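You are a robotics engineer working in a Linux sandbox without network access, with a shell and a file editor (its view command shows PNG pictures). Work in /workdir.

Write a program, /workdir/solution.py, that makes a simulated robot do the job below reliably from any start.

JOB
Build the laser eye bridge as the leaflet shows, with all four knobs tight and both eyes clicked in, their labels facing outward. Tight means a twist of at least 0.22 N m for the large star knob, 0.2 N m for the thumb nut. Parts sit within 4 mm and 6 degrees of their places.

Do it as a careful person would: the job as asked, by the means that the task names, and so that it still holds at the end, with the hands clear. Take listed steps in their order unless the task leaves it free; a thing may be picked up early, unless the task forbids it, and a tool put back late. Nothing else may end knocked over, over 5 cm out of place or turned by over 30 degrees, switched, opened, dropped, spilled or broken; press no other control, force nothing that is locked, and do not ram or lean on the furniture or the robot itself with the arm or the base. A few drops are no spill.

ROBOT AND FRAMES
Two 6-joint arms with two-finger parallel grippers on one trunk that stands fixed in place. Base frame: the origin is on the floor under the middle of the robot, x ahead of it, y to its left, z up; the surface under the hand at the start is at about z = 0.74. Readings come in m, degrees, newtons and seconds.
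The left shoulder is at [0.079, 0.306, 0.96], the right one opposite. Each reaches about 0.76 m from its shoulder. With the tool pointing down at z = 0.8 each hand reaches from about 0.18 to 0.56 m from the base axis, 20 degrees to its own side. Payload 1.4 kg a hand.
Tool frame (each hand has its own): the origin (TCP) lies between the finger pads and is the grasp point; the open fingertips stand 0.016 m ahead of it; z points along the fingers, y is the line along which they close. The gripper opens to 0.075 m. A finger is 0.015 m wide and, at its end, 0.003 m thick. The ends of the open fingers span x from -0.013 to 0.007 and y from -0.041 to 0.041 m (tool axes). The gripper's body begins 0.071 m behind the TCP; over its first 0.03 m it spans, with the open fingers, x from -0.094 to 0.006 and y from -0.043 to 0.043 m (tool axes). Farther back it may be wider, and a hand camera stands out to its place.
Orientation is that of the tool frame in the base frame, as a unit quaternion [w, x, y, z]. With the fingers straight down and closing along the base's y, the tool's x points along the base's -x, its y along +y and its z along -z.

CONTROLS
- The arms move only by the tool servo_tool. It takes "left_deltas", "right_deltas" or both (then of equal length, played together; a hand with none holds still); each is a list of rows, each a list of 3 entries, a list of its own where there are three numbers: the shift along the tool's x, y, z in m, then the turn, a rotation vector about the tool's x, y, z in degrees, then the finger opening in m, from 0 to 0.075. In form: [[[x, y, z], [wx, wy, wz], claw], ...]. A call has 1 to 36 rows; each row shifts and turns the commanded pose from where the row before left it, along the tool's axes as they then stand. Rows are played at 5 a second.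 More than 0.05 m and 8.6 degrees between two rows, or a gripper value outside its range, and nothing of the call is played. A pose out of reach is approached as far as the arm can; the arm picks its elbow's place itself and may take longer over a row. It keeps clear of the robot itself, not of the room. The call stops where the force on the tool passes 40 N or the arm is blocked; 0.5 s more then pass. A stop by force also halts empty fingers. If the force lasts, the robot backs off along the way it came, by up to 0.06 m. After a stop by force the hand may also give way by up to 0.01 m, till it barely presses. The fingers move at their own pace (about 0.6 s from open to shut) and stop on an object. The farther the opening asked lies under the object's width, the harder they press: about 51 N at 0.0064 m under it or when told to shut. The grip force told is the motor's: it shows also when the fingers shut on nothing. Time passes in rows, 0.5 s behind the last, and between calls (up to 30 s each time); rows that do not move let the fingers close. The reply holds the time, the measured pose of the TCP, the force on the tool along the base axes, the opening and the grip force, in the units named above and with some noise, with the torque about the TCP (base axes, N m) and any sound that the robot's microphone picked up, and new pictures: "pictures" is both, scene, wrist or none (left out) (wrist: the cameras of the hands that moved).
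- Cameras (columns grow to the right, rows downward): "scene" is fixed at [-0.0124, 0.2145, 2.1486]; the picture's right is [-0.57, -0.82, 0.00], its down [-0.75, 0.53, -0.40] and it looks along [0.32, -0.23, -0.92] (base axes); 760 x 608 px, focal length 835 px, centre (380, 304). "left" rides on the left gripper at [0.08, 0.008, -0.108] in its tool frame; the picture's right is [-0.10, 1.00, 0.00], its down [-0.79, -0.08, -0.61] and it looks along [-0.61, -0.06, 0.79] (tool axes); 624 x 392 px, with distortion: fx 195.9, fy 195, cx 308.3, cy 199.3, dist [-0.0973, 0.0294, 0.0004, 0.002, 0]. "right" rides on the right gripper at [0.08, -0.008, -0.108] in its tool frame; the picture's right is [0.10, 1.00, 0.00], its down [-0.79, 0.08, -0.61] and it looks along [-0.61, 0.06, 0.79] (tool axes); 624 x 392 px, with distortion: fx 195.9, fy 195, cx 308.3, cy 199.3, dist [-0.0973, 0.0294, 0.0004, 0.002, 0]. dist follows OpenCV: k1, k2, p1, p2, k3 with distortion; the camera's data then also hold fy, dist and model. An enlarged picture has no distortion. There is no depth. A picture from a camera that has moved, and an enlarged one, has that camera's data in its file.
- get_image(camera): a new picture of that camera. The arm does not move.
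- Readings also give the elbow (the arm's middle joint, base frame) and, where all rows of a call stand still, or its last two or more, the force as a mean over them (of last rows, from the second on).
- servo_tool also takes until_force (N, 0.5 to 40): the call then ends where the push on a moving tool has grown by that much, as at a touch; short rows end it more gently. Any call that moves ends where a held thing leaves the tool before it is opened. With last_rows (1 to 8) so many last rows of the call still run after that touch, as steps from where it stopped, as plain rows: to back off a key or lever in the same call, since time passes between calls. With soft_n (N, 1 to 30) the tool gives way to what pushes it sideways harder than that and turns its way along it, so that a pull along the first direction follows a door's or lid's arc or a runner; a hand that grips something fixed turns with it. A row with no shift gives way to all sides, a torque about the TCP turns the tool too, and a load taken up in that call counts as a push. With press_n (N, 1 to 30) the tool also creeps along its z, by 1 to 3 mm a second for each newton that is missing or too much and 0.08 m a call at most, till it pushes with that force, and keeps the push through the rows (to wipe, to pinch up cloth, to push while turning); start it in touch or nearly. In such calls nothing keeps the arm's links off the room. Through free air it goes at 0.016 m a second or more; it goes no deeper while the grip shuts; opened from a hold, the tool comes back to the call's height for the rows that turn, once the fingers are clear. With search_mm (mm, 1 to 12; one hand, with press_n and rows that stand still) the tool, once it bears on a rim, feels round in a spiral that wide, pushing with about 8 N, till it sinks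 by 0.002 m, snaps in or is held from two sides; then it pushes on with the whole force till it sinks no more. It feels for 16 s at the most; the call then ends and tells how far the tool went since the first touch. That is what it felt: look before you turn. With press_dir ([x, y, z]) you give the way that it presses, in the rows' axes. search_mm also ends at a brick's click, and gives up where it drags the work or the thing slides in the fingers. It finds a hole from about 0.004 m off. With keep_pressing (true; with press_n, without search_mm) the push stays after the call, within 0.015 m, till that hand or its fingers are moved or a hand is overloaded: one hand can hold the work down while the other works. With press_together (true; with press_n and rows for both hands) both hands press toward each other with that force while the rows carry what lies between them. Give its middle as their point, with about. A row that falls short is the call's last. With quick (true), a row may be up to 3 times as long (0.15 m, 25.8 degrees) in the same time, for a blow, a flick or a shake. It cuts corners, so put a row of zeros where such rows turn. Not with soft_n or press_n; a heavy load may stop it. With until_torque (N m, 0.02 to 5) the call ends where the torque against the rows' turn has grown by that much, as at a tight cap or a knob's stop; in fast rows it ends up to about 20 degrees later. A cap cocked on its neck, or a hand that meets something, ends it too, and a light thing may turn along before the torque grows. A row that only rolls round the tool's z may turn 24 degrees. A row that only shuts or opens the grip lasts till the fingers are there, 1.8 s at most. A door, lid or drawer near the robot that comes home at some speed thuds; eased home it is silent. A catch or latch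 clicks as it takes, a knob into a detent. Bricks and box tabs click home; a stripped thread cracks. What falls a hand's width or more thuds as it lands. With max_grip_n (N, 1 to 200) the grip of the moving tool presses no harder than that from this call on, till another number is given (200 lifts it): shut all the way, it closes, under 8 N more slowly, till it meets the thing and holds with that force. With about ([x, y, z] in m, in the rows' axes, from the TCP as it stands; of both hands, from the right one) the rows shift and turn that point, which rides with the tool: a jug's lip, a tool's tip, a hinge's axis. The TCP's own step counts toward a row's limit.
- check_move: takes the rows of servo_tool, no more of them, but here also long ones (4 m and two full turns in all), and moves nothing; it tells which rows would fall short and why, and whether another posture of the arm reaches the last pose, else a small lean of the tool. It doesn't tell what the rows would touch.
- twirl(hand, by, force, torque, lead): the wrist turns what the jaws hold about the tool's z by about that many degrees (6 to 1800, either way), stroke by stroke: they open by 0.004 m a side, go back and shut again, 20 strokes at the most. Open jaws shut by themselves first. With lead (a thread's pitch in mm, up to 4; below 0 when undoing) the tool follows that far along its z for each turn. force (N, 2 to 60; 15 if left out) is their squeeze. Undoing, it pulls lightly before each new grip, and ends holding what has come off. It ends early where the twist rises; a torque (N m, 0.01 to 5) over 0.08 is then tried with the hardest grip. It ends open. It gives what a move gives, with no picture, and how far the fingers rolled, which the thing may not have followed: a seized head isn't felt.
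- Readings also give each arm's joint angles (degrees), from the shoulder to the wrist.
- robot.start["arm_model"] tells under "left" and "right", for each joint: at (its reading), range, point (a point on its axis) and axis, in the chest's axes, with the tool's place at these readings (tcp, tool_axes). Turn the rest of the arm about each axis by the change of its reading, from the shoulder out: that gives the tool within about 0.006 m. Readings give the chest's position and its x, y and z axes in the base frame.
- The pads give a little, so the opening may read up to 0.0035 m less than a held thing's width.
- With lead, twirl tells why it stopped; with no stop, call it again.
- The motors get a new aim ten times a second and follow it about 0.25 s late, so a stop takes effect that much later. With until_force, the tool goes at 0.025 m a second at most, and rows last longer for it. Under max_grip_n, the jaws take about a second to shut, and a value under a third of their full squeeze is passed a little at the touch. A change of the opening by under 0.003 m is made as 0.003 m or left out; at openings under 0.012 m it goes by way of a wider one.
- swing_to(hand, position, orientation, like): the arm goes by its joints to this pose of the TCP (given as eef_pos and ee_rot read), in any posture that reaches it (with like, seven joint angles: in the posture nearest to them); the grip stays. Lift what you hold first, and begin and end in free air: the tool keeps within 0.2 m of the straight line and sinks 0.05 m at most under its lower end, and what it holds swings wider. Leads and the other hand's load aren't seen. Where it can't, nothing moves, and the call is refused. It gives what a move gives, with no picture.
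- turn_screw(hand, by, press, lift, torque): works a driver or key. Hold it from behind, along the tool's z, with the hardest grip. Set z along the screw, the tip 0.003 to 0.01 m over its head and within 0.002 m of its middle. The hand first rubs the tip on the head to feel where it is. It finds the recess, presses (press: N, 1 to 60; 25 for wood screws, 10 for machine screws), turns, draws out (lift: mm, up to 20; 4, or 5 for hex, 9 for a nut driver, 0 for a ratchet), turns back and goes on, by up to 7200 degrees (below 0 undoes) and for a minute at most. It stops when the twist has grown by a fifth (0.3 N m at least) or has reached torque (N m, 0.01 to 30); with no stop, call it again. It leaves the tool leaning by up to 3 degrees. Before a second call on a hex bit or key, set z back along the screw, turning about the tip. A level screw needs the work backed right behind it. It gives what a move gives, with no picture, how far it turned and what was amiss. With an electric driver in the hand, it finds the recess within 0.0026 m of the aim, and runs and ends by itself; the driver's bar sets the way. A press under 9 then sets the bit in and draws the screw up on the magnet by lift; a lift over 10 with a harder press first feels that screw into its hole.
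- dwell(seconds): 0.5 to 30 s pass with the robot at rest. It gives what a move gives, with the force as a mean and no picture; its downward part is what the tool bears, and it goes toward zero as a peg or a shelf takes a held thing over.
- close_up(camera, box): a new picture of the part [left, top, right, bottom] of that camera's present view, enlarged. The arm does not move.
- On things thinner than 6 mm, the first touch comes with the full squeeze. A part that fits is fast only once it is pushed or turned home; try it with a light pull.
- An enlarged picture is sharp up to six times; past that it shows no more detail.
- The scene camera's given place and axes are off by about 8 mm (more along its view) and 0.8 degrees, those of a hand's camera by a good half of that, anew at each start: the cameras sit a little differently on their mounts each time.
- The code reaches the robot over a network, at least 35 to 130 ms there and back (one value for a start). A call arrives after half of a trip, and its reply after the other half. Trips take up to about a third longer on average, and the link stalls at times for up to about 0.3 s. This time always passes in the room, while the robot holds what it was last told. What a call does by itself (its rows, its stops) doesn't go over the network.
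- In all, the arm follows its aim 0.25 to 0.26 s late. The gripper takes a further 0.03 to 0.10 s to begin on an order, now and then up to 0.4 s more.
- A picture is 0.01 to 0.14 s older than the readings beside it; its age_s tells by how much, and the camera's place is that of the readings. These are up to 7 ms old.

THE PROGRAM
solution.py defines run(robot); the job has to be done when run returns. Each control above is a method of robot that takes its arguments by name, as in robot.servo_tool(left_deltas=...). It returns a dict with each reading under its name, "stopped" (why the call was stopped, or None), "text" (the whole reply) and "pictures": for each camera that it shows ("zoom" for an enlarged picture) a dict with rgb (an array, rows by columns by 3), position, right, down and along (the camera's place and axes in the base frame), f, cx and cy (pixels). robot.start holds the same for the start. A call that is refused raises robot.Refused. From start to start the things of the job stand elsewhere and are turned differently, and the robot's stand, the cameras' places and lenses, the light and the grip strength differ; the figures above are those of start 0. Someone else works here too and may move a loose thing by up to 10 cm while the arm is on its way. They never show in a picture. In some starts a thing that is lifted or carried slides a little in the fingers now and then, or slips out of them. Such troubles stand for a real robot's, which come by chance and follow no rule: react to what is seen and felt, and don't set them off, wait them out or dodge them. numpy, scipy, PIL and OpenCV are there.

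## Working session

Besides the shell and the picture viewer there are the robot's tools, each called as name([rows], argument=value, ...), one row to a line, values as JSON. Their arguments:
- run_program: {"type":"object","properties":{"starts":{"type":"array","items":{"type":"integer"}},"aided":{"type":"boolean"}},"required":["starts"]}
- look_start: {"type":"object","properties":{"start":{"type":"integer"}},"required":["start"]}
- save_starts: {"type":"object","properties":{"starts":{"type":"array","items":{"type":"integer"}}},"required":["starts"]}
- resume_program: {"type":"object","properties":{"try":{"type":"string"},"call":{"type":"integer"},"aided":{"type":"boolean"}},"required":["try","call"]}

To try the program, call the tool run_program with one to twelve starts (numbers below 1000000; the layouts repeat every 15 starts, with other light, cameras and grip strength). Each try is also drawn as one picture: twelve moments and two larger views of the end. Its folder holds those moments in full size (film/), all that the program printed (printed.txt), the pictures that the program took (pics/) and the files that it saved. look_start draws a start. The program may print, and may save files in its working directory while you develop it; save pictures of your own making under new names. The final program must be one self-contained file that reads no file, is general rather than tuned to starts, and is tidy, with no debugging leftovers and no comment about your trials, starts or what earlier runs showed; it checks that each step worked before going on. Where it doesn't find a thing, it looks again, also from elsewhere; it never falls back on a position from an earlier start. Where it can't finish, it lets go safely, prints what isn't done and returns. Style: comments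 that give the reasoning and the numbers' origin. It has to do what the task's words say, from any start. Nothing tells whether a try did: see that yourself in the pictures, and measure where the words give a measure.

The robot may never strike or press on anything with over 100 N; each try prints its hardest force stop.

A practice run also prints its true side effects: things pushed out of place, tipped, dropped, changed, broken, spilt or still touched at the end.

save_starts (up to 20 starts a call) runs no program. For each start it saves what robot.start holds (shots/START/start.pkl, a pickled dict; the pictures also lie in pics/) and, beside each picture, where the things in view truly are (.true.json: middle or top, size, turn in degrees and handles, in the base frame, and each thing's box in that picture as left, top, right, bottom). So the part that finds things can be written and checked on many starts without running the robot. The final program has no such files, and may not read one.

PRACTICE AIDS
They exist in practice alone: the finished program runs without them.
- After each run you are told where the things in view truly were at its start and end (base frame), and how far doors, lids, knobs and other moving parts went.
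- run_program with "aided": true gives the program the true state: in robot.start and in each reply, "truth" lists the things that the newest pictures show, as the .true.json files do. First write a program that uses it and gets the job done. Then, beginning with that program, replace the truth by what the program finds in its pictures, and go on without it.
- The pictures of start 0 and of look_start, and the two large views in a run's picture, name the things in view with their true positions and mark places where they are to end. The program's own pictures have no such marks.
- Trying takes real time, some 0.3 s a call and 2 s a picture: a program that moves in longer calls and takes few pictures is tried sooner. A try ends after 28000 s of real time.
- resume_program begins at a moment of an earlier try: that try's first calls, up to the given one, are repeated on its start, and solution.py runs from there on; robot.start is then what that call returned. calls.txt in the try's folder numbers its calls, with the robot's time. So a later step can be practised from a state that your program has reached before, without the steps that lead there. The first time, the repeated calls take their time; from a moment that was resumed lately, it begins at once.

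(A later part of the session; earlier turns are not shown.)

```bash
cd /workdir; cat src/40_arm.py src/50_bench.py
```

```text
# ----------------------------------------------------------------------------------------------
# An arm: its calibration, its camera, and motion that allows for soft, sticky joints
# ----------------------------------------------------------------------------------------------

OPEN = 0.075
# From pushing on the table and from the lag of the readings behind the command.
STIFFNESS = np.array([80., 80., 80., 10., 10., 10.])                    # N m a radian
FRICTION = np.array([0.22, 0.7, 0.45, 0.35, 0.4, 0.3]) * DEG            # how far a command leads a moving joint
SCATTER = np.array([0.08, 0.12, 0.2, 0.15, 0.12, 0.12]) * DEG           # how far off a nudged joint stops
TEAMS = np.array(list(itertools.product((0, 1), repeat=6)))[1:]         # all choices of joints
# The unknowns of a calibration: name, usual values, and how much they may differ from these.
ERRORS = (("zero", np.zeros(6), np.array([1, 1, 1, 3, 3, 2]) * DEG),
          ("root", np.zeros(6), spread([10, 10, 5], [0.7, 0.8, 0.001])),
          ("mount", np.zeros(6), spread(6, 0.4)),
          ("play", np.array([0.15, 0.04, 0.01, 0.01, 0.04, 0.04]) * DEG, np.array([3, 2, 1, 1, 2, 2]) * DEG / 100),
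          ("droop", np.array([0, 0.15, 0, 0.2, 0.25, 0]) * DEG, np.array([0.001, 2, 2, 2, 1.5, 0.001]) * DEG / 10))


class Calibration:
    """Where an arm and its camera truly are, given its readings."""

    def __init__(self, shoulder, camera, x):
        self.x = x
        self.zero, root, mount, self.play, self.droop = (usual + part * size for (_, usual, size), part
                                                         in zip(ERRORS, x.reshape(-1, 6)))
        self.root = frame(p=shoulder) @ pose_of(root)
        self.mount = camera @ pose_of(mount)

    def angles(self, links):
        return links + self.zero + self.droop * gravity_load(links + self.zero)

    def tool(self, links):
        return self.root @ chain(self.angles(links))[3]

    def links(self, T):
        angles = joints_for(inverse(self.root) @ T)
        return angles - self.zero - self.droop * gravity_load(angles)


class Arm:
    """`links` are the joint readings less the gears' play; all paths are given in these."""

    def __init__(self, robot, name):
        self.robot, self.name, self.side = robot, name, 1 if name == "left" else -1
        model = robot.start["arm_model"][name]
        self.shoulder = np.array([*model["point"][0][:2], robot.start["chest position"][2] + model["point"][1][2]])
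        self.q = self.from_degrees(model["at"])
        self.camera = inverse(self.read_pose(self.q)) @ given_pose(robot.start["pictures"][name])
        self.calibrate(np.zeros(6 * len(ERRORS)))
        self.centres, self.radii, self.opens = hand_balls(self.side)
        self.slack = np.zeros(6)            # where each gear stands in its play, -1 to 1
        self.sag = np.zeros(6)              # the lead that each joint needs beyond friction and known load
        self.sent, self.aim = self.q.copy(), self.q.copy()       # the command, and the links it is to give
        self.band = FRICTION + self.true.play
        self.width = robot.start[name + "_width"]
        self.opening = min(self.width, OPEN)
        self.reply, self.lens = robot.start, View(robot.start["pictures"][name], name, np.eye(4))
        self.held, self.in_hand = None, None
        self.home = self.true.links(shift(0.24, 0.53 * self.side, 0.99) @ pointing(45 * DEG * self.side, 10 * DEG))

    def calibrate(self, x):
        self.true = Calibration(self.shoulder, self.camera, x)

    def from_degrees(self, readings):
        """The seven readings (one of them a dummy) as the angles of `chain`; the left arm is mirrored."""
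        signs = np.array([-self.side, 1, 1, 1, -self.side, -self.side])
        return (np.array(readings, float)[[0, 1, 3, 4, 5, 6]] - [0, 0, 0, 0, 90, 0]) * signs * DEG

    def read_pose(self, q):
        return frame(p=self.shoulder) @ chain(q)[3]

    @property
    def links(self):
        return self.q - self.true.play * self.slack

    @property
    def tool(self):
        return self.true.tool(self.links)

    @property
    def camera_pose(self):
        return self.tool @ self.true.mount

    def sees(self, tools, points, width):
        """For each tool pose: which points its camera shows, well inside the picture and past the fingers."""
        local = (points - tools[:, None, :3, 3]) @ tools[:, :3, :3]
        x, y, z = np.moveaxis(place(inverse(self.true.mount), local), -1, 0)
        hidden = hand_shape(width).hides(local.reshape(-1, 3), self.true.mount[:3, 3]).reshape(x.shape)
        return (np.abs(x) < 1.3 * z) & (np.abs(y) < 0.9 * z) & ~hidden

    def balls(self, links, width, load=None):
        """Centres and radii of balls that fill hand and forearm, and the points of a load in the tool frame."""
        elbow, end, wrist, tool = chain(self.true.angles(links))
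        width = np.broadcast_to(width, links.shape[:-1])
        hand = self.centres + self.opens[:, None] * width[..., None, None] * Y
        if load is not None:
            hand = np.concatenate([hand, np.broadcast_to(load, hand.shape[:-2] + load.shape)], -2)
        hand = hand @ np.swapaxes(tool[..., :3, :3], -1, -2) + tool[..., None, :3, 3]
        motor = wrist[..., :3, 3] - 0.065 * wrist[..., :3, 0]
        arm = np.stack([motor] + [end + (elbow - end) * t for t in np.linspace(0, 1, 6)], -2)
        radii = np.r_[np.full(7, 0.042), self.radii, np.zeros(0 if load is None else len(load))]
        return place(self.true.root, np.concatenate([arm, hand], -2)), radii

    def all_balls(self):
        """The whole arm as it stands."""
        centres, radii = self.balls(self.links, self.width)
        upper = np.linspace(centres[6], self.shoulder - 0.06 * UP, 8)
        return np.vstack([centres, upper]), np.r_[radii, np.full(8, 0.06)]

    # -- readings ------------------------------------------------------------------------------

    def refine(self, q, pose, T, sigma):
        """Joint readings are rounded to 0.1 degrees; a pose read with them is finer."""
        J = jacobian(pose, q) / sigma[:, None]
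        return q + np.linalg.solve(J.T @ J + np.eye(6) / (0.04 * DEG) ** 2, J.T @ (difference(T, pose(q)) / sigma))

    def take(self, reply, passed=()):
        """Takes in the readings of a reply. `passed` are the readings expected on the way there."""
        self.reply, before = reply, self.q
        w, *xyz = reply[self.name + "_ee_rot"]
        T = frame(Rotation.from_quat([*xyz, w]).as_matrix(), reply[self.name + "_eef_pos"])
        self.q = self.refine(self.from_degrees(reply[self.name + "_joint angles"]), self.read_pose, T, spread(0.1, 0.05))
        self.width = reply[self.name + "_width"]
        moved = np.where(np.abs(self.q - before) > 0.04 * DEG, self.q - before, 0)
        self.slack = np.clip(self.slack + moved / np.maximum(self.true.play, 1e-4), -1, 1)
        for q in passed:
            self.slack = np.where(np.abs(self.q - q) > 0.6 * DEG, np.sign(self.q - q), self.slack)

    def view(self, picture):
        self.q = self.refine(self.q, lambda q: self.read_pose(q) @ self.camera, given_pose(picture), spread(0.1, 0.01))
        view = View(picture, self.name, self.camera_pose)
        view.paint(view.mask, hand_shape(self.width), self.tool, 0.5 * MM)
        return view

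    # -- motion --------------------------------------------------------------------------------

    def swing(self, q):
        """A move by the joints. Afterwards the commanded pose, which no reading tells, is known."""
        T = self.read_pose(q)
        x, y, z, w = Rotation.from_matrix(T[:3, :3]).as_quat()
        before = self.q
        self.take(self.robot.swing_to(hand=self.name, position=T[:3, 3].tolist(), orientation=[w, x, y, z]), [before])
        self.sent = q.copy()
        self.take_stock()

    def take_stock(self):
        """In free air, a lead of the command that friction cannot explain has to be sag."""
        self.aim = self.links
        lead = self.sent - self.aim - self.bearing(self.aim)
        self.sag = np.clip(self.sag, lead - 1.5 * self.band, lead + 1.5 * self.band)

    def lead_for(self, links, force, point):
        """How far the command has to lead the links for a point of the tool to exert a force."""
        return jacobian(lambda q: chain(q + self.true.zero)[3] @ frame(p=point), links)[:3].T @ force / STIFFNESS

    def bearing(self, links):
        """The lead that bears the weight of what the hand holds."""
        if not self.held:
            return np.zeros(6)
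        return self.lead_for(links, self.held.kind.weight * UP, place(self.in_hand, self.held.kind.middle))

    def rows_to(self, start, end, opening, quick):
        """Rows that lead the command from one set of joint angles to another."""
        limit = 3 if quick else 1
        for count in itertools.count(1):
            poses = chain(np.linspace(start, end, count + 1))[3]
            steps = vector_of(inverse(poses[:-1]) @ poses[1:])
            if length(steps[:, :3]).max() < 0.049 * limit and length(steps[:, 3:]).max() < 8.5 * DEG * limit:
                return [[step[:3].tolist(), (step[3:] / DEG).tolist(), float(opening)] for step in steps]

    def follow(self, path, opening=None, free=True, rest=1, push=0., **options):
        """Drives the links along a path, a row for each entry, and tells why it was stopped, if it was.

        The command of a moving joint is at the front edge of its dead band, that of a resting joint
        in the middle, where the robot's own rounding of the pose does not stir it. `push` is a further
        lead. A path that is not `free` may touch things, so its lag tells nothing about the joints.
        """
        path = np.reshape(path, (-1, 6))
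        openings = np.broadcast_to(self.opening if opening is None else opening, len(path))
        before, passed = self.links, np.vstack([self.aim, path[:-1]])
        ways = np.sign(path - passed) * (np.abs(path - passed) > 0.003 * DEG)
        rows = []
        for links, way, more, self.opening in zip(path, ways, np.broadcast_to(push, path.shape), openings):
            command = links + self.band * way + self.bearing(links) + self.sag + more
            rows += self.rows_to(self.sent, command, self.opening, options.get("quick"))
            self.sent, self.aim = command, links
        rows += [[[0, 0, 0], [0, 0, 0], float(self.opening)]] * rest
        for first in range(0, len(rows), 36):
            reply = self.robot.servo_tool(**{self.name + "_deltas": rows[first:first + 36]}, **options)
            if reply["stopped"]:
                self.take(reply)
                self.sent, self.aim = self.q.copy(), self.links         # as the robot has put it
                return reply["stopped"]
        self.take(reply, passed + self.true.play * self.slack)
        if free:
            if np.abs(self.aim - self.links).max() > 8 * DEG:
                self.swing(self.q)
                return "it fell short of its aim"
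            self.learn(ways[-1], self.links - before)

    def learn(self, way, moved):
        """Corrects the leads: where a joint has moved, the command is at the edge of its dead band."""
        lag = self.aim - self.links
        stirred = (way == 0) * np.sign(moved) * (np.abs(moved) > 0.1 * DEG)
        surprise = lag * np.abs(way) + (lag * np.abs(stirred) - self.band * stirred)
        self.sag = self.sag + surprise * np.where(np.abs(moved) > 0.04 * DEG, 0.3, 0.8)
        self.band = np.clip(self.band + 0.08 * surprise * (way + stirred), 0.4 * FRICTION, 2 * FRICTION)
        self.take_stock()

    def paced(self, corners, pace=1.):
        """A path through joint-space corners, 35 mm or 7 degrees a row, that eases in and out."""
        fine = np.vstack([np.linspace(a, b, 8, endpoint=False) for a, b in zip(corners, corners[1:])] + [corners[-1]])
        poses = chain(fine)[3]
        steps = vector_of(inverse(poses[:-1]) @ poses[1:])
        effort = np.max([length(steps[:, :3]) / 0.035, length(steps[:, 3:]) / (7 * DEG),
                         np.abs(np.diff(fine, axis=0)).max(1) / (7 * DEG)], 0) / pace
        clock = np.r_[0, np.cumsum(effort + 1e-9)]
        count = int(np.ceil(clock[-1] + 1.5))
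        speeds = np.minimum(np.minimum(0.5 * np.arange(1, count + 1), 0.12 * 3. ** np.minimum(np.arange(count), 3)[::-1]), 1)
        marks = np.cumsum(speeds) / speeds.sum() * clock[-1]
        return np.stack([np.interp(marks, clock, joint) for joint in fine.T], 1)

    def straight(self, T, pace=0.3):
        """The path on which the tool goes straight to T."""
        start = self.true.tool(self.aim)
        way = difference(T, start)
        share = np.linspace(0, 1, 2 + int(length(way[:3]) / 0.006 + length(way[3:]) / (3 * DEG)))[:, None]
        poses = frame(p=share * way[:3]) @ about(start[:3, 3], pose_of(share * np.r_[0, 0, 0, way[3:]])) @ start
        links = self.true.links(poses[1:])
        if room(links).min() < -3.5 * DEG:
            raise Mishap("a pose is out of reach")
        return self.paced(np.vstack([self.aim, links]), pace)

    def line(self, T, pace=0.3, **options):
        stopped = self.follow(self.straight(T, pace), **options)
        if stopped:
            raise Mishap("the %s hand was stopped: %s" % (self.name, stopped))

    def settle(self, goal, tolerance, point=np.eye(4), rounds=10):
        """Nudges `point`, a frame on the tool, till it is within `tolerance` of goal.

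        Every joint that moves may stop a little off, so as few as will do are used.
        """
        for _ in range(rounds):
            error = difference(goal, self.tool @ point) / tolerance
            if np.abs(error).max() < 1:
                return True
            J = jacobian(lambda links: self.true.tool(links) @ point, self.links) / tolerance[:, None]
            parts = J * TEAMS[:, None]
            across = np.swapaxes(parts, 1, 2)
            steps = np.linalg.solve(across @ parts + np.eye(6) / (3 * DEG) ** 2, across @ error[:, None])[..., 0]
            expected = (error - steps @ J.T) ** 2 + TEAMS @ (J * SCATTER).T ** 2
            self.nudge(steps[(expected ** 2).sum(1).argmin()])
        return np.abs(difference(goal, self.tool @ point) / tolerance).max() < 1

    def nudge(self, step, shares=(1,), **options):
        self.aim = self.links
        stopped = self.follow(self.aim + np.outer(shares, step), **options)
        if stopped:
            raise Mishap("the %s hand was stopped: %s" % (self.name, stopped))

    def dip(self, point):
        """The turn of the shoulder that lowers a frame on the tool, for each metre."""
        return np.array([0, -1 / jacobian(lambda links: self.true.tool(links) @ point, self.links)[2, 1], 0, 0, 0, 0])

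    def relax(self):
        """Takes the command back to where the links are, so that the hand pushes on nothing."""
        self.nudge(np.zeros(6), [0], free=False)

    def grip(self, opening, **options):
        self.opening = opening
        self.take(self.robot.servo_tool(**{self.name + "_deltas": [[[0, 0, 0], [0, 0, 0], float(opening)]] * 2}, **options))


# ----------------------------------------------------------------------------------------------
# The bench: what stands where, looking at it, and moving through it
# ----------------------------------------------------------------------------------------------

PARTS = {BAR: 1, STRIP: 1, POST: 2, HANGER: 2, EYE: 2, STAR_KNOB: 2, THUMB_NUT: 2, SPACER: 2}
FURNITURE = [(shift(0.5, 0, TABLE - 0.5), 2, 2, 0.5, 0, 0),           # the table
             (shift(0, 0, 0.8), 0.165, 0.47, 0.1, 0, 0)]              # the stand that carries the arms
# Until the table is surveyed, the hands stay over the height of a post and short of the leaflet's top.
UNSURVEYED = [(shift(0.6, 0, TABLE), 0.45, 1, 0.165, 0, 0), (shift(1, 0, TABLE), 0.25, 1, 0.26, 0, 0)]
BERTH = 0.02                    # kept from everything in transit; the arm cuts corners by about half of it


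class Thing:
    """A thing and its pose. It is loose while it is a part that is not built in yet."""

    def __init__(self, kind, T):
        self.kind, self.T, self.loose = kind, T, kind in PARTS

    @property
    def middle(self):
        return place(self.T, self.kind.middle)


class SceneCamera:
    name = "scene"

    def __init__(self, robot):
        self.camera_pose = given_pose(robot.start["pictures"]["scene"])
        self.lens = self.view(robot.start["pictures"]["scene"])

    def view(self, picture):
        return View(picture, self.name, self.camera_pose)


class Bench:
    def __init__(self, robot):
        self.robot, self.scene = robot, SceneCamera(robot)
        self.arms = [Arm(robot, "left"), Arm(robot, "right")]
        self.things, self.unknown = [], UNSURVEYED
        self.chance = np.random.default_rng(0)

    def all_of(self, kind):
        return [thing for thing in self.things if thing.kind is kind]

    def around(self, point, radius, without=()):
        """Shapes and poses of the things that come within `radius` of a point."""
        return [(thing.kind.shape, thing.T) for thing in self.things
                if thing not in without and length(thing.middle - point) < radius + thing.kind.radius]

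    # -- pictures ------------------------------------------------------------------------------

    def look(self, camera, points=None, margin=0.):
        """A new picture, enlarged round the given points if there are any."""
        if points is None:
            picture = self.robot.get_image(camera=camera.name)["pictures"][camera.name]
        else:
            lens = camera.lens
            lens.T = camera.camera_pose
            pixels = np.clip(lens.project(points)[0], 0, lens.size)
            low, high = pixels.min(0), pixels.max(0)
            size = (high - low + 2 * lens.pixels(np.mean(points, 0), margin)) / lens.size
            size = np.clip(size.max(), 1 / 6, 0.98) * lens.size            # sharp up to six times
            corner = np.clip((low + high - size) / 2, 0, lens.size - size)
            box = [int(value) for value in (*corner, *(corner + size))]
            picture = self.robot.close_up(camera=camera.name, box=box)["pictures"]["zoom"]
        view = camera.view(picture)
        for arm in self.arms:
            if arm is not camera:
                centres, radii = arm.all_balls()
                view.paint_balls(view.mask, centres, radii + 0.01)
        return view

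    # -- moving --------------------------------------------------------------------------------

    def obstacles(self, without=(), arm=None):
        """All but the given things; for an arm, also the other arm."""
        rows = FURNITURE + self.unknown
        for thing in self.things:
            if thing not in without and all(thing is not each.held for each in self.arms):
                rows = rows + thing.kind.obstacles(thing.T, 0 if thing.kind in PARTS or thing.kind is BASE else 3 * MM)
        for other in self.arms:
            if arm is not None and other is not arm:
                centres, radii = other.all_balls()
                rows = rows + [(frame(p=centre), 0, 0, 0, 0, radius + 0.02)
                               for centre, radius in zip(centres, radii) if radius > 0.03]
                rows.append((other.tool @ shift(z=-0.05), 0.1, 0.07, 0.07, 0, 0))
        return Obstacles(rows)

    def route(self, arm, goal, width):
        """Joint-space corners of a free way to `goal`: direct, else over raised or random waypoints."""
        obstacles = self.obstacles(arm=arm)
        load = place(arm.in_hand, arm.held.kind.balls) if arm.held else None
        ends = np.array([arm.aim, goal])
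        tips, gaps = arm.true.tool(ends)[:, :3, 3], obstacles.gap(*arm.balls(ends, width, load))
        checked = {}

        def free(a, b):
            key = (a.tobytes(), b.tobytes())
            if key not in checked:
                path = np.linspace(a, b, 3 + int(np.abs(b - a) @ [1, 1, 1, 0.6, 0.6, 0.3] / (2 * DEG)))
                # Near a tight end the berth may be less; it has to widen on the way out.
                away = length(arm.true.tool(path)[:, None, :3, 3] - tips)
                need = np.minimum((gaps + 0.2 * away).min(1), BERTH) - 2 * MM
                checked[key] = all((obstacles.gap(*arm.balls(path[part::4], width, load)) >= need[part::4]).all()
                                   for part in (2, 0, 1, 3) if part < len(path))
            return checked[key]

        def raised(links):
            moves = [(0, 0), (7, 0), (15, 0), (15, 20), (28, 0), (28, 25), (42, 15)]
            return [np.clip(links + np.array([0, -up - back, back, up, 0, 0]) * DEG,
                            np.minimum(links, JOINT_LOW), np.maximum(links, JOINT_HIGH)) for up, back in moves]

        starts, finishes = ([via for via in raised(end) if free(end, via)] for end in ends)
        pairs = sorted(itertools.product(starts, finishes), key=lambda pair: length(np.array(pair) - ends).sum())
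        for a, b in pairs:
            if free(a, b):
                return [ends[0], a, b, goal]
        for _ in range(60 if pairs else 0):
            a, b = pairs[self.chance.integers(len(pairs))]
            via = np.clip((a + b) / 2 + self.chance.normal([0, -20, 10, 0, 0, 0], 20) * DEG, JOINT_LOW, JOINT_HIGH)
            if free(a, via) and free(via, b):
                return [ends[0], a, via, b, goal]
        raise Mishap("there is no free way for the %s hand" % arm.name)

    def go(self, arm, goal, opening=None, pace=1.):
        """Takes an arm to the given links, after the other has made room."""
        for other in self.arms:
            if other is not arm and goal is not arm.home:
                self.park(other)
        if not arm.held and opening is not None and opening < arm.opening:
            arm.grip(opening)
        stopped = arm.follow(arm.paced(self.route(arm, goal, arm.width), pace))
        if stopped:
            raise Mishap("the %s hand was stopped on its way: %s" % (arm.name, stopped))
        if not arm.held and opening is not None and opening > arm.opening:
            arm.grip(opening)

    def park(self, arm):
        if np.abs(arm.links - arm.home).max() > 5 * DEG:
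            self.go(arm, arm.home)
```

```bash
cd /workdir; cat src/60_plan.py src/70_hand.py src/75_join.py src/90_job.py
```

```text
# ----------------------------------------------------------------------------------------------
# Planning: which hand takes a thing how, and where it is set down on the way
# ----------------------------------------------------------------------------------------------

LIFT = 0.035                    # a hand comes down on a thing, and leaves with it, straight over this height
LEAD_IN = np.array([0., -8., 10.]) * MM         # where a part arrives, from its first touch with its seat
REGRASP = 4.                    # the cost of setting a thing down and taking it anew
# Ways to close on a thing: skew about the upright and lean of the jaws (degrees), room between them
# (mm), cost. Jaws that are askew turn the thing or hold it by their edges, which is good enough to fetch it.
CLOSINGS = [(0, 0, 18, 0.), (0, 0, 9, 0.6)] + [
    (sign * skew, sign * lean, spare, cost) for sign in (-1, 1) for skew, lean, spare, cost
    in ((10, 0, 20, 1.5), (20, 0, 30, 3.), (35, 0, 45, 5.), (50, 0, 60, 8.), (0, 10, 14, 3.), (0, 20, 16, 6.))]
RELEASE = 12 * MM               # room between the jaws on letting go

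Choice = namedtuple("Choice", "cost arm tool opening")


class Seat:
    """Where a part belongs, in millimetres from the base's origin.

    depth:    its way down from the first touch
    supports: the kinds by whose outlines the seat is measured; the part goes in or on the first
    marks:    the points of the part that touch first
    """

    def __init__(self, kind, where, depth, supports, marks=((0, 0, 0),)):
        self.kind, self.local, self.depth, self.supports = kind, frame(p=np.array(where) * MM), depth * MM, supports
        self.marks = np.array(marks) * MM
        self.screwed = kind in (STAR_KNOB, THUMB_NUT)
        # How well the part is lined up. The gaps are 1.5 mm a side at the least, counting the chamfers.
        twist = 0.3 if len(marks) > 1 else 20 if len(kind.copies) > 4 else 1.5
        self.tolerance = spread([0.6, 0.6, 1.5], [1.3, 1.3, twist])
        self.thing = None

    def poses(self, base):
        """The part's poses there that count as the same; a knob may start at any angle."""
        return base @ self.local @ (turns(36) if self.screwed else self.kind.copies)

    def motions(self, base):
        """How the part moves about there, in the world's axes."""
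        motions = [shift(z=self.depth), frame(p=base[:3, :3] @ LEAD_IN + self.depth * UP), np.eye(4)]
        if self.screwed:
            motions += [about((base @ self.local)[:3, 3], turn(2, angle * DEG)) for angle in (-35, -70)]
        return np.array(motions)


def leaflet_steps():
    """The seats in the leaflet's order."""
    post, spacer = SOCKET_FLOOR + POST_TOP, SOCKET_FLOOR + POST_BODY
    bar = spacer + SPACER_TOP
    top, hanger = bar + BAR_TOP, bar + BAR_TOP - TAB_BOTTOM
    sides = (1, -1)             # first the side away from the rack, so that no post stands in the other's way
    return [Seat(STRIP, (0, FRAME_Y, PLATE_TOP), FRAME_TOP - PLATE_TOP, [BASE], [(-55, 0, 0), (55, 0, 0)]),
            *(Seat(POST, (s * SOCKET_X, 0, SOCKET_FLOOR), SOCKET_TOP - SOCKET_FLOOR, [BASE]) for s in sides),
            *(Seat(SPACER, (s * SOCKET_X, 0, spacer), post - spacer, [POST]) for s in sides),
            Seat(BAR, (0, 0, bar), post - bar, [POST, SPACER], [(s * SOCKET_X, 0, 0) for s in sides]),
            *(Seat(STAR_KNOB, (s * SOCKET_X, 0, top), post - top, [POST, SPACER, BAR]) for s in sides),
            *(Seat(HANGER, (s * STUD_X, 0, hanger), BAR_STUD_TOP - BAR_TOP, [BAR], [(0, 0, TAB_BOTTOM)])
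              for s in sides),
            *(Seat(THUMB_NUT, (s * STUD_X, 0, hanger + TAB_TOP), bar + BAR_STUD_TOP - hanger - TAB_TOP, [BAR, HANGER])
              for s in sides),
            *(Seat(EYE, (s * STUD_X, POCKET_Y, hanger + POCKET_FLOOR), POCKET_TOP - POCKET_FLOOR, [HANGER])
              for s in sides)]


def strain(arm, tools, openings, motions, obstacles=None, fine=False):
    """How awkward each tool pose is, with the given motions round it; infinite where it cannot be done."""
    shape, tools = tools.shape[:-2], tools.reshape(-1, 4, 4)
    cost = np.full(len(tools), np.inf)
    live = np.flatnonzero(tools[:, 2, 2] < -np.cos(68 * DEG))
    links = arm.true.links(motions[:, None] @ tools[live])
    spare = room(links).min(0)
    live, links, spare = live[spare > 0], links[:, spare > 0], spare[spare > 0]
    openings = np.broadcast_to(openings, shape).ravel()[live]
    heights = tools[live, 2, :3] @ arm.centres.T + np.outer(tools[live, 2, 1] * openings, arm.opens) - arm.radii
    clear = heights.min(1) + tools[live, 2, 3] > TABLE + 0.5 * MM
    live, links, spare, openings = live[clear], links[:, clear], spare[clear], openings[clear]
    # Best is an arm that is far from its limits, hardly leans its tool, and keeps its wrist straight.
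    cost[live] = (1.5 * np.exp(-spare / (7 * DEG)) + 2 * (1 + tools[live, 2, 2])
                  + (links[0] / (90 * DEG)) ** 2 @ [0.3, 0.5, 0, 0, 0.6, 0.4])
    # The straighter the elbow, the more a millimetre's rounding of the command stirs the joints.
    bend = links[0, :, 2] - ELBOW_STRAIGHT
    cost[live] += (np.maximum(70 * DEG - bend, 0) / (12 * DEG if fine else 25 * DEG)) ** 2
    if obstacles is not None and len(live):
        gap = obstacles.gap(*arm.balls(links, openings)).min(0)
        cost[live] += np.where(gap > 0.5 * MM, 2.5 * np.exp(-np.abs(gap) / (3 * MM)), np.inf)
    return cost.reshape(shape)


class Plan:
    """The cheapest way to bring a thing to its seat.

    Each resting place gets the cost of the rest of the way from there. Places on the table are
    checked against their neighbours only once a way leads over them.
    """

    def __init__(self, bench, thing, seat, without=(), extra=()):
        self.bench, self.thing, self.kind = bench, thing, thing.kind
        # The first obstacle is the table, which fingertips may come closer to than to anything else.
        self.obstacles = obstacles = Obstacles(bench.obstacles([thing, *without]).rows[1:] + list(extra))
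        base = bench.all_of(BASE)[0].T
        self.places, self.motions = [seat.poses(base)], [seat.motions(base)]      # the seat is place 0
        self.costs = np.array([[self.row(arm, 0, obstacles)] for arm in bench.arms])
        self.checked, self.togo, self.onward = {(0, 0), (1, 0)}, np.zeros(1), np.zeros((1, 2), int)
        self.fees = [0.]

    def row(self, arm, index, obstacles=None):
        tools = self.places[index][:, None] @ self.kind.grasps
        return strain(arm, tools, self.kind.widths + RELEASE, self.motions[index], obstacles, index == 0).min(0)

    def add_places(self):
        """Free patches of the table between robot and base, and all ways to lie steadily on them."""
        kind, obstacles = self.kind, self.obstacles
        spots = np.array(list(itertools.product(np.arange(0.25, 0.48, 0.02), np.arange(-0.46, 0.47, 0.02), [TABLE])))
        free = np.minimum(obstacles.distances(spots + 0.01 * UP).min(1), kind.radius + 0.07) - 0.05 * np.abs(spots[:, 1])
        for _ in range(7):
            spot = spots[free.argmax()]
            free[length(spots - spot) < 0.09] = -1
            for rest in kind.steady_rests:
                for heading in kind.headings(rest, 20 * DEG):
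                    T = kind.resting(turn(2, heading) @ rest, spot)
                    if obstacles.gap(place(T, kind.balls), 0) > 0.018:
                        self.places.append(T @ kind.copies)
                        self.motions.append(shift(z=np.array([0, LIFT])))
                        self.fees.append(REGRASP + (rest is not kind.rests[0]))
        more = [[self.row(arm, index) for index in range(1, len(self.places))] for arm in self.bench.arms]
        self.costs = np.concatenate([self.costs, np.reshape(more, (2, -1, len(kind.grasps)))], 1)
        self.settle_costs()

    def settle_costs(self):
        """`togo`: the cost from each place to the seat; `onward`: by which arm and to which place."""
        count = len(self.places)
        self.togo = np.r_[0, np.full(count - 1, np.inf)]
        for _ in range(3):
            ahead = self.costs + self.togo[:, None]
            ways = (self.costs + (ahead.min(1) + self.kind.costs)[:, None]).swapaxes(0, 1).reshape(count, -1)
            sides, grasps = np.divmod(ways.argmin(1), len(self.kind.grasps))
            self.togo = np.r_[0, ways.min(1)[1:]] + self.fees
            self.onward = np.c_[sides, ahead.argmin(1)[sides, grasps]]

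    def confirmed(self, side, index):
        """Checks the way on from setting the thing down at a place. False if that has changed the costs."""
        stops = [(side, index)]
        while index and len(stops) < 9:
            side, after = self.onward[index]
            stops, index = stops + [(side, index), (side, after)], after
        new = set(stops) - self.checked
        for side, index in new:
            self.costs[side, index] = self.row(self.bench.arms[side], index, self.obstacles)
        self.checked |= new
        if new:
            self.settle_costs()
        return not new

    def takings(self):
        """For each arm, closing and grasp: the cost of taking the thing where it lies, and the best tool pose."""
        kind, thing = self.kind, self.thing
        tools = thing.T @ kind.copies[:, None] @ kind.grasps
        pinches, body = (tools @ frame(p=PINCH))[..., :3, 3], Obstacles(kind.obstacles(thing.T))
        motions, every = shift(z=np.array([0, LIFT / 2, LIFT])), np.arange(len(kind.grasps))
        costs, poses = [], []
        for arm, (skew, lean, spare, extra) in itertools.product(self.bench.arms, CLOSINGS):
            openings = np.minimum(kind.widths + spare * MM, OPEN)
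            twist = Rotation.from_rotvec((skew * UP + lean * np.cross(UP, tools[..., :3, 1])).reshape(-1, 3) * DEG)
            skewed = (shift(z=openings / 2 * np.sin(abs(lean) * DEG))
                      @ about(pinches, frame(twist.as_matrix()).reshape(tools.shape)) @ tools)
            cost = strain(arm, skewed, openings, motions, self.obstacles)
            live = np.isfinite(cost)
            if (skew or lean) and live.any():
                balls = arm.balls(arm.true.links(skewed[live]), np.broadcast_to(openings, live.shape)[live])
                cost[live] += np.where(body.gap(*balls) > 2.5 * MM, 0, np.inf)
            costs.append(cost.min(0) + extra + kind.costs)
            poses.append(skewed[cost.argmin(0), every])
        return np.reshape(costs, (2, len(CLOSINGS), -1)), np.reshape(poses, (2, len(CLOSINGS), -1, 4, 4))

    def pick(self, to_table=False):
        """The best way to take the thing now. With `to_table` it is not to go to its seat yet."""
        costs, tools = self.takings()
        rough = np.array([to_table or max(abs(skew), abs(lean)) > 10 for skew, lean, _, _ in CLOSINGS])
        while True:
            ahead = (self.costs + self.togo[:, None])[:, None].repeat(2, 1)
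            ahead[:, 1, 0] = np.inf
            total = costs + ahead.min(2)[:, rough.astype(int)]
            best = side, closing, grasp = np.unravel_index(total.argmin(), total.shape)
            if len(self.places) == 1 and total[best] > REGRASP + 3 and np.isfinite(costs).any():
                self.add_places()
                if len(self.places) > 1:
                    continue
            if np.isinf(total[best]) or self.confirmed(side, ahead[side, int(rough[closing]), :, grasp].argmin()):
                opening = min(self.kind.widths[grasp] + CLOSINGS[closing][2] * MM, OPEN)
                return Choice(total[best], self.bench.arms[side], tools[best], opening)

    def put(self, arm, to_table=False):
        """The best place for the thing as it now sits in the hand: its index and the thing's pose there."""
        grasp, side = inverse(arm.in_hand), self.bench.arms.index(arm)

        def costs_at(index, obstacles=None):
            return strain(arm, self.places[index] @ grasp, arm.width + RELEASE, self.motions[index], obstacles, index == 0)

        options = [costs_at(0, self.obstacles) + (np.inf if to_table else 0)]
        if len(self.places) == 1 and options[0].min() > REGRASP + 3:
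            self.add_places()
        options += [costs_at(index) for index in range(1, len(self.places))]
        exact = {0}
        while True:
            total = np.array([option.min() for option in options]) + self.togo
            index = total.argmin()
            if np.isinf(total[index]):
                raise Mishap("there is no place for the %s" % self.kind.name)
            if index not in exact:
                options[index] = costs_at(index, self.obstacles)
                exact.add(index)
            elif self.confirmed(side, index):
                return index, self.places[index][options[index].argmin()]
# ----------------------------------------------------------------------------------------------
# Taking, carrying and setting down
# ----------------------------------------------------------------------------------------------

SURE = 0.75                     # a fit this good needs no wider search


class Handling:
    def __init__(self, bench):
        self.bench = bench

    def sight(self, arm, thing, radius=0.012):
        """Measures a resting thing anew, in the arm's own reckoning. False if it is not near where it was."""
        kind, sigma = thing.kind, spread([5, 5, 2.5], [1, 1, 6])
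        view = self.bench.look(arm, place(thing.T, kind.corners), radius)
        others = self.bench.around(thing.middle, 0.15, [thing])
        found = steady_fit(kind.shape, thing.T, [view], sigma, others=others)
        if found.quality < SURE:
            poses = about(thing.middle, turn(2, np.arange(-3, 4) * min(10 * DEG, 4 * MM / kind.radius))) @ thing.T
            found = max(found, locate(kind.shape, poses, [view], radius, sigma, others), key=lambda f: f.quality)
        if found.quality > FOUND:
            thing.T = found.T
        return found.quality > FOUND

    def see_held(self, arm, views=None):
        """Measures how the thing sits in the hand. It can slide along the pads and swivel between them."""
        kind, pinch = arm.held.kind, arm.tool @ frame(p=PINCH)
        T, sigma = arm.tool @ arm.in_hand, spread([3, 1, 3], [2, 4, 2])
        views = views or [self.bench.look(arm, place(T, kind.corners), 0.012)]
        others = self.bench.around(pinch[:3, 3], 0.15, [arm.held])
        found = steady_fit(kind.shape, T, views, sigma, others=others, axes=pinch)
        if found.quality < SURE:
            poses = pinch @ turn(1, np.arange(-40, 41, 4) * DEG) @ inverse(pinch) @ T
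            fits = [steady_fit(kind.shape, guess, views, spread([8, 3, 8], 8), others=others, axes=pinch)
                    for guess in [T] + seek(kind.shape, poses, views[0], 0.015, others, level=False, step=3)[:4]]
            found = max([found] + fits, key=lambda f: f.quality)
        if found.quality < FOUND:
            raise Mishap("the %s cannot be made out in the hand" % kind.name)
        arm.in_hand = inverse(arm.tool) @ found.T

    def pick(self, thing, choice):
        """Takes a thing. False if, seen from close by, it lies otherwise than the choice assumed."""
        arm, kind, assumed = choice.arm, thing.kind, thing.T
        grasp = inverse(assumed) @ choice.tool
        self.bench.go(arm, arm.true.links(shift(z=LIFT) @ choice.tool), choice.opening)
        for height in (0.012, 0):
            if not self.sight(arm, thing):
                self.bench.things.remove(thing)
                return False
            if length(place(thing.T, kind.corners) - place(assumed, kind.corners)).max() > 0.012:
                return False
            arm.line(shift(z=height) @ thing.T @ grasp)
        arm.settle(thing.T @ grasp, spread([1.8, 1.8, 1.3], 2), rounds=3)
        self.sight(arm, thing)
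        arm.grip(0)
        if arm.width < 3 * MM:
            arm.grip(choice.opening)
            self.rise(arm)
            raise Mishap("the fingers shut on nothing")
        arm.held, arm.in_hand = thing, self.squeezed(thing, inverse(arm.tool) @ thing.T)
        self.rise(arm, LIFT + (POST_FOOT * MM / 2 if kind is POST else 0))
        self.see_held(arm)
        return True

    @staticmethod
    def squeezed(thing, in_hand):
        """Where the jaws will have pushed a thing: onto the nearest of its grips."""
        grasps = (thing.kind.copies[:, None] @ thing.kind.grasps).reshape(-1, 4, 4)
        pinches = in_hand @ grasps @ frame(p=PINCH)
        best = pinches[np.argmin(length(pinches[:, :3, 3] - PINCH) + 0.02 * length(pinches[:, :3, 1] - Y))]
        align = frame(Rotation.align_vectors([Y], [best[:3, 1]])[0].as_matrix())
        return shift(y=-best[1, 3]) @ about(best[:3, 3], align) @ in_hand

    def let_go(self, arm):
        """Opens without a jolt, and at first only a little, so that the thing settles between the pads."""
        arm.relax()
        width = arm.width
        arm.grip(min(width + 3.5 * MM, OPEN))
        arm.held = None
        arm.relax()
        arm.grip(min(width + RELEASE, OPEN))

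    def rise(self, arm, height=LIFT):
        arm.aim = arm.links
        arm.line(shift(z=height) @ arm.tool)

    def put_down(self, arm, T):
        thing = arm.held
        self.bench.go(arm, arm.true.links(shift(z=LIFT) @ T @ inverse(arm.in_hand)))
        self.see_held(arm)
        tool = T @ inverse(arm.in_hand)
        arm.line(shift(z=5 * MM) @ tool)
        arm.settle(shift(z=5 * MM) @ tool, spread([5, 5, 1.5], [1.5, 1.5, 5]), rounds=2)
        # The table's height is known to 2 or 3 mm; the soft arm takes up the excess with a few newtons.
        arm.line(shift(z=-2.5 * MM) @ tool, 0.15, free=False)
        thing.T = thing.kind.resting(T, place(arm.tool @ arm.in_hand, thing.kind.middle))
        self.let_go(arm)
        self.rise(arm)
        if not self.sight(arm, thing):
            self.bench.things.remove(thing)
# ----------------------------------------------------------------------------------------------
# Joining a held part to the bridge
# ----------------------------------------------------------------------------------------------

HOVER = 4 * MM                  # the gap at which a part is lined up
BITE = 8 * MM                   # how far past the rim it is then sent; on the rim that makes 1 or 2 N


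class Joining(Handling):
    def see_seat(self, arm, seat, views, part):
        """The seat's pose in the arm's own reckoning, from the outlines of what is built there."""
        bench = self.bench
        nominal = bench.all_of(BASE)[0].T @ seat.local
        built = [thing for thing in bench.things if not thing.loose and thing.kind in seat.supports
                 and Obstacles(thing.kind.obstacles(thing.T)).distances(place(nominal, seat.marks)).min() < 0.025]
        axes = frame(p=place(nominal, seat.marks.mean(0) + seat.depth * UP))
        found, sigma = Fit(nominal, 0, 0, None), spread(3, 1.5)
        # All supports together give height and tilt; the first alone, which may have some play, gives the rest.
        for things in (built, [thing for thing in built if thing.kind is seat.supports[0]])[:len(seat.supports)]:
            shape = Shape()
            for thing in things:
                shape.add(thing.kind.shape, inverse(nominal) @ thing.T)
            others = bench.around(nominal[:3, 3], 0.15, things + [arm.held]) + [(seat.kind.shape, part)]
            found = steady_fit(shape, found.T, views, sigma, others=others, axes=axes)
            if found.quality < FOUND:
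                raise Mishap("the seat of the %s cannot be made out" % seat.kind.name)
            sigma = spread([1, 1, 0.1], [0.3, 0.3, 1])
        return found.T

    def views_of(self, arm, seat, part):
        """One picture of the part and its seat, and a closer one of each place where they meet."""
        nominal = self.bench.all_of(BASE)[0].T @ seat.local
        both = np.vstack([place(T, seat.kind.corners) for T in (part, nominal)])
        meetings = place(shift(z=seat.depth) @ nominal, seat.marks)
        return [self.bench.look(arm, both, 0.03)] + [self.bench.look(arm, [point], 0.022) for point in meetings]

    def measure(self, arm, seat, copy):
        """Measures part and seat in the same pictures, so that the camera's own error drops out."""
        views = self.views_of(arm, seat, arm.tool @ arm.in_hand)
        self.see_held(arm, views)
        return self.see_seat(arm, seat, views, arm.tool @ arm.in_hand) @ copy

    def line_up(self, arm, seat, copy, aside=np.zeros(3)):
        """Brings the part to hover where a turn of the shoulder alone takes it onto its seat; returns the seat's pose."""
        mark = frame(p=seat.marks.mean(0))
        for _ in range(5):
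            home = self.measure(arm, seat, copy)
            point = arm.in_hand @ mark
            touch = arm.true.links(frame(p=aside + seat.depth * UP) @ home @ inverse(arm.in_hand))
            goal = arm.true.tool(touch - HOVER * arm.dip(point)) @ point
            error = difference(goal, arm.tool @ point)
            if np.abs(error / seat.tolerance).max() < 1.2:
                break
            if length(error[:3]) > 4 * MM:
                arm.line(goal @ inverse(point), 0.2)
            arm.settle(goal, seat.tolerance, point)
        return home

    def height(self, arm, seat, home):
        """How far the part's marks are above home, at the most."""
        return (place(arm.tool @ arm.in_hand, seat.marks) - place(home, seat.marks))[:, 2].max()

    def enter(self, arm, seat, T):
        """Gets the part past the rim of its seat; returns the seat's pose."""
        base = self.bench.all_of(BASE)[0].T
        copy = inverse(base @ seat.local) @ T
        self.bench.go(arm, arm.true.links(seat.motions(base)[1] @ T @ inverse(arm.in_hand)))
        for attempt in range(6):
            home = self.line_up(arm, seat, copy)
            way = (self.height(arm, seat, home) - seat.depth + BITE) * arm.dip(arm.in_hand)
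            above = arm.links
            arm.nudge(way, np.linspace(0, 1, 7)[1:], free=False, rest=2)
            home = self.measure(arm, seat, copy)
            if self.height(arm, seat, home) < seat.depth - 3 * MM:
                return home
            arm.line(shift(z=2 * MM) @ arm.true.tool(above), 0.15)
        raise Mishap("the %s does not go into its seat" % seat.kind.name)

    def lower(self, arm, seat, home):
        """Takes the part the rest of the way. A post is held lightly, so that it can swivel and does not wedge."""
        if seat.kind is POST:
            arm.grip(arm.width - 0.5 * MM)
        arm.aim = arm.links
        arm.line(shift(z=-2 * MM) @ home @ inverse(arm.in_hand), 0.15, free=False, rest=2)

    def inspect(self, arm, seat, thing, home):
        """Measures a part that was let go; returns how far its farthest corner is from where it belongs."""
        views = self.views_of(arm, seat, thing.T)
        others = self.bench.around(thing.middle, 0.15, [thing])
        guesses = shift(z=np.linspace(0, seat.depth, 2 + int(seat.depth / 0.008))) @ home
        found = max((steady_fit(thing.kind.shape, T, views, spread(3, 3), others=others) for T in guesses),
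                    key=lambda each: each.quality)
        if found.quality < FOUND:
            return np.inf
        thing.T = found.T
        home = self.see_seat(arm, seat, views, found.T) @ thing.kind.copies
        corners = thing.kind.corners @ np.swapaxes(home[:, :3, :3], 1, 2) + home[:, None, :3, 3]
        return length(corners - place(found.T, thing.kind.corners)).max(1).min()

    def join(self, arm, seat, T):
        thing = arm.held
        home = self.enter(arm, seat, T)
        self.lower(arm, seat, home)
        thing.T = home
        self.let_go(arm)
        error = self.inspect(arm, seat, thing, home)
        self.rise(arm)
        if error > 3.5 * MM:
            raise Mishap("the %s does not sit in its place" % seat.kind.name)
        thing.T, thing.loose, seat.thing = T, False, thing
# ----------------------------------------------------------------------------------------------
# The job
# ----------------------------------------------------------------------------------------------

class Job:
    def __init__(self, robot):
        self.bench = Bench(robot)
        self.survey, self.hands, self.seats = Survey(self.bench), Joining(self.bench), leaflet_steps()

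    def get_ready(self):
        bench = self.bench
        for arm in bench.arms:
            arm.swing(arm.home)
        if not self.survey.find([BASE]):
            raise GiveUp("the base is nowhere to be seen")
        Calibrator(bench).run()
        self.survey.find()
        bench.unknown = []

    def holder(self):
        return next((arm for arm in self.bench.arms if arm.held), None)

    def loose(self, kind):
        return [thing for thing in self.bench.all_of(kind) if thing.loose]

    def advance(self, seat):
        """Takes one step toward filling a seat."""
        bench, arm = self.bench, self.holder()
        if arm:
            index, T = Plan(bench, arm.held, seat).put(arm)
            if index:
                self.hands.put_down(arm, T)
            else:
                self.hands.join(arm, seat, T)
            return
        if not self.loose(seat.kind):
            self.survey.find([seat.kind])
        choice, thing = min(((Plan(bench, thing, seat).pick(), thing) for thing in self.loose(seat.kind)),
                            key=lambda pair: pair[0].cost)
        if np.isinf(choice.cost):
            raise GiveUp("the %s is out of reach" % seat.kind.name)
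        self.hands.pick(thing, choice)

    def build(self):
        for seat in self.seats:
            while not seat.thing:
                self.advance(seat)
```

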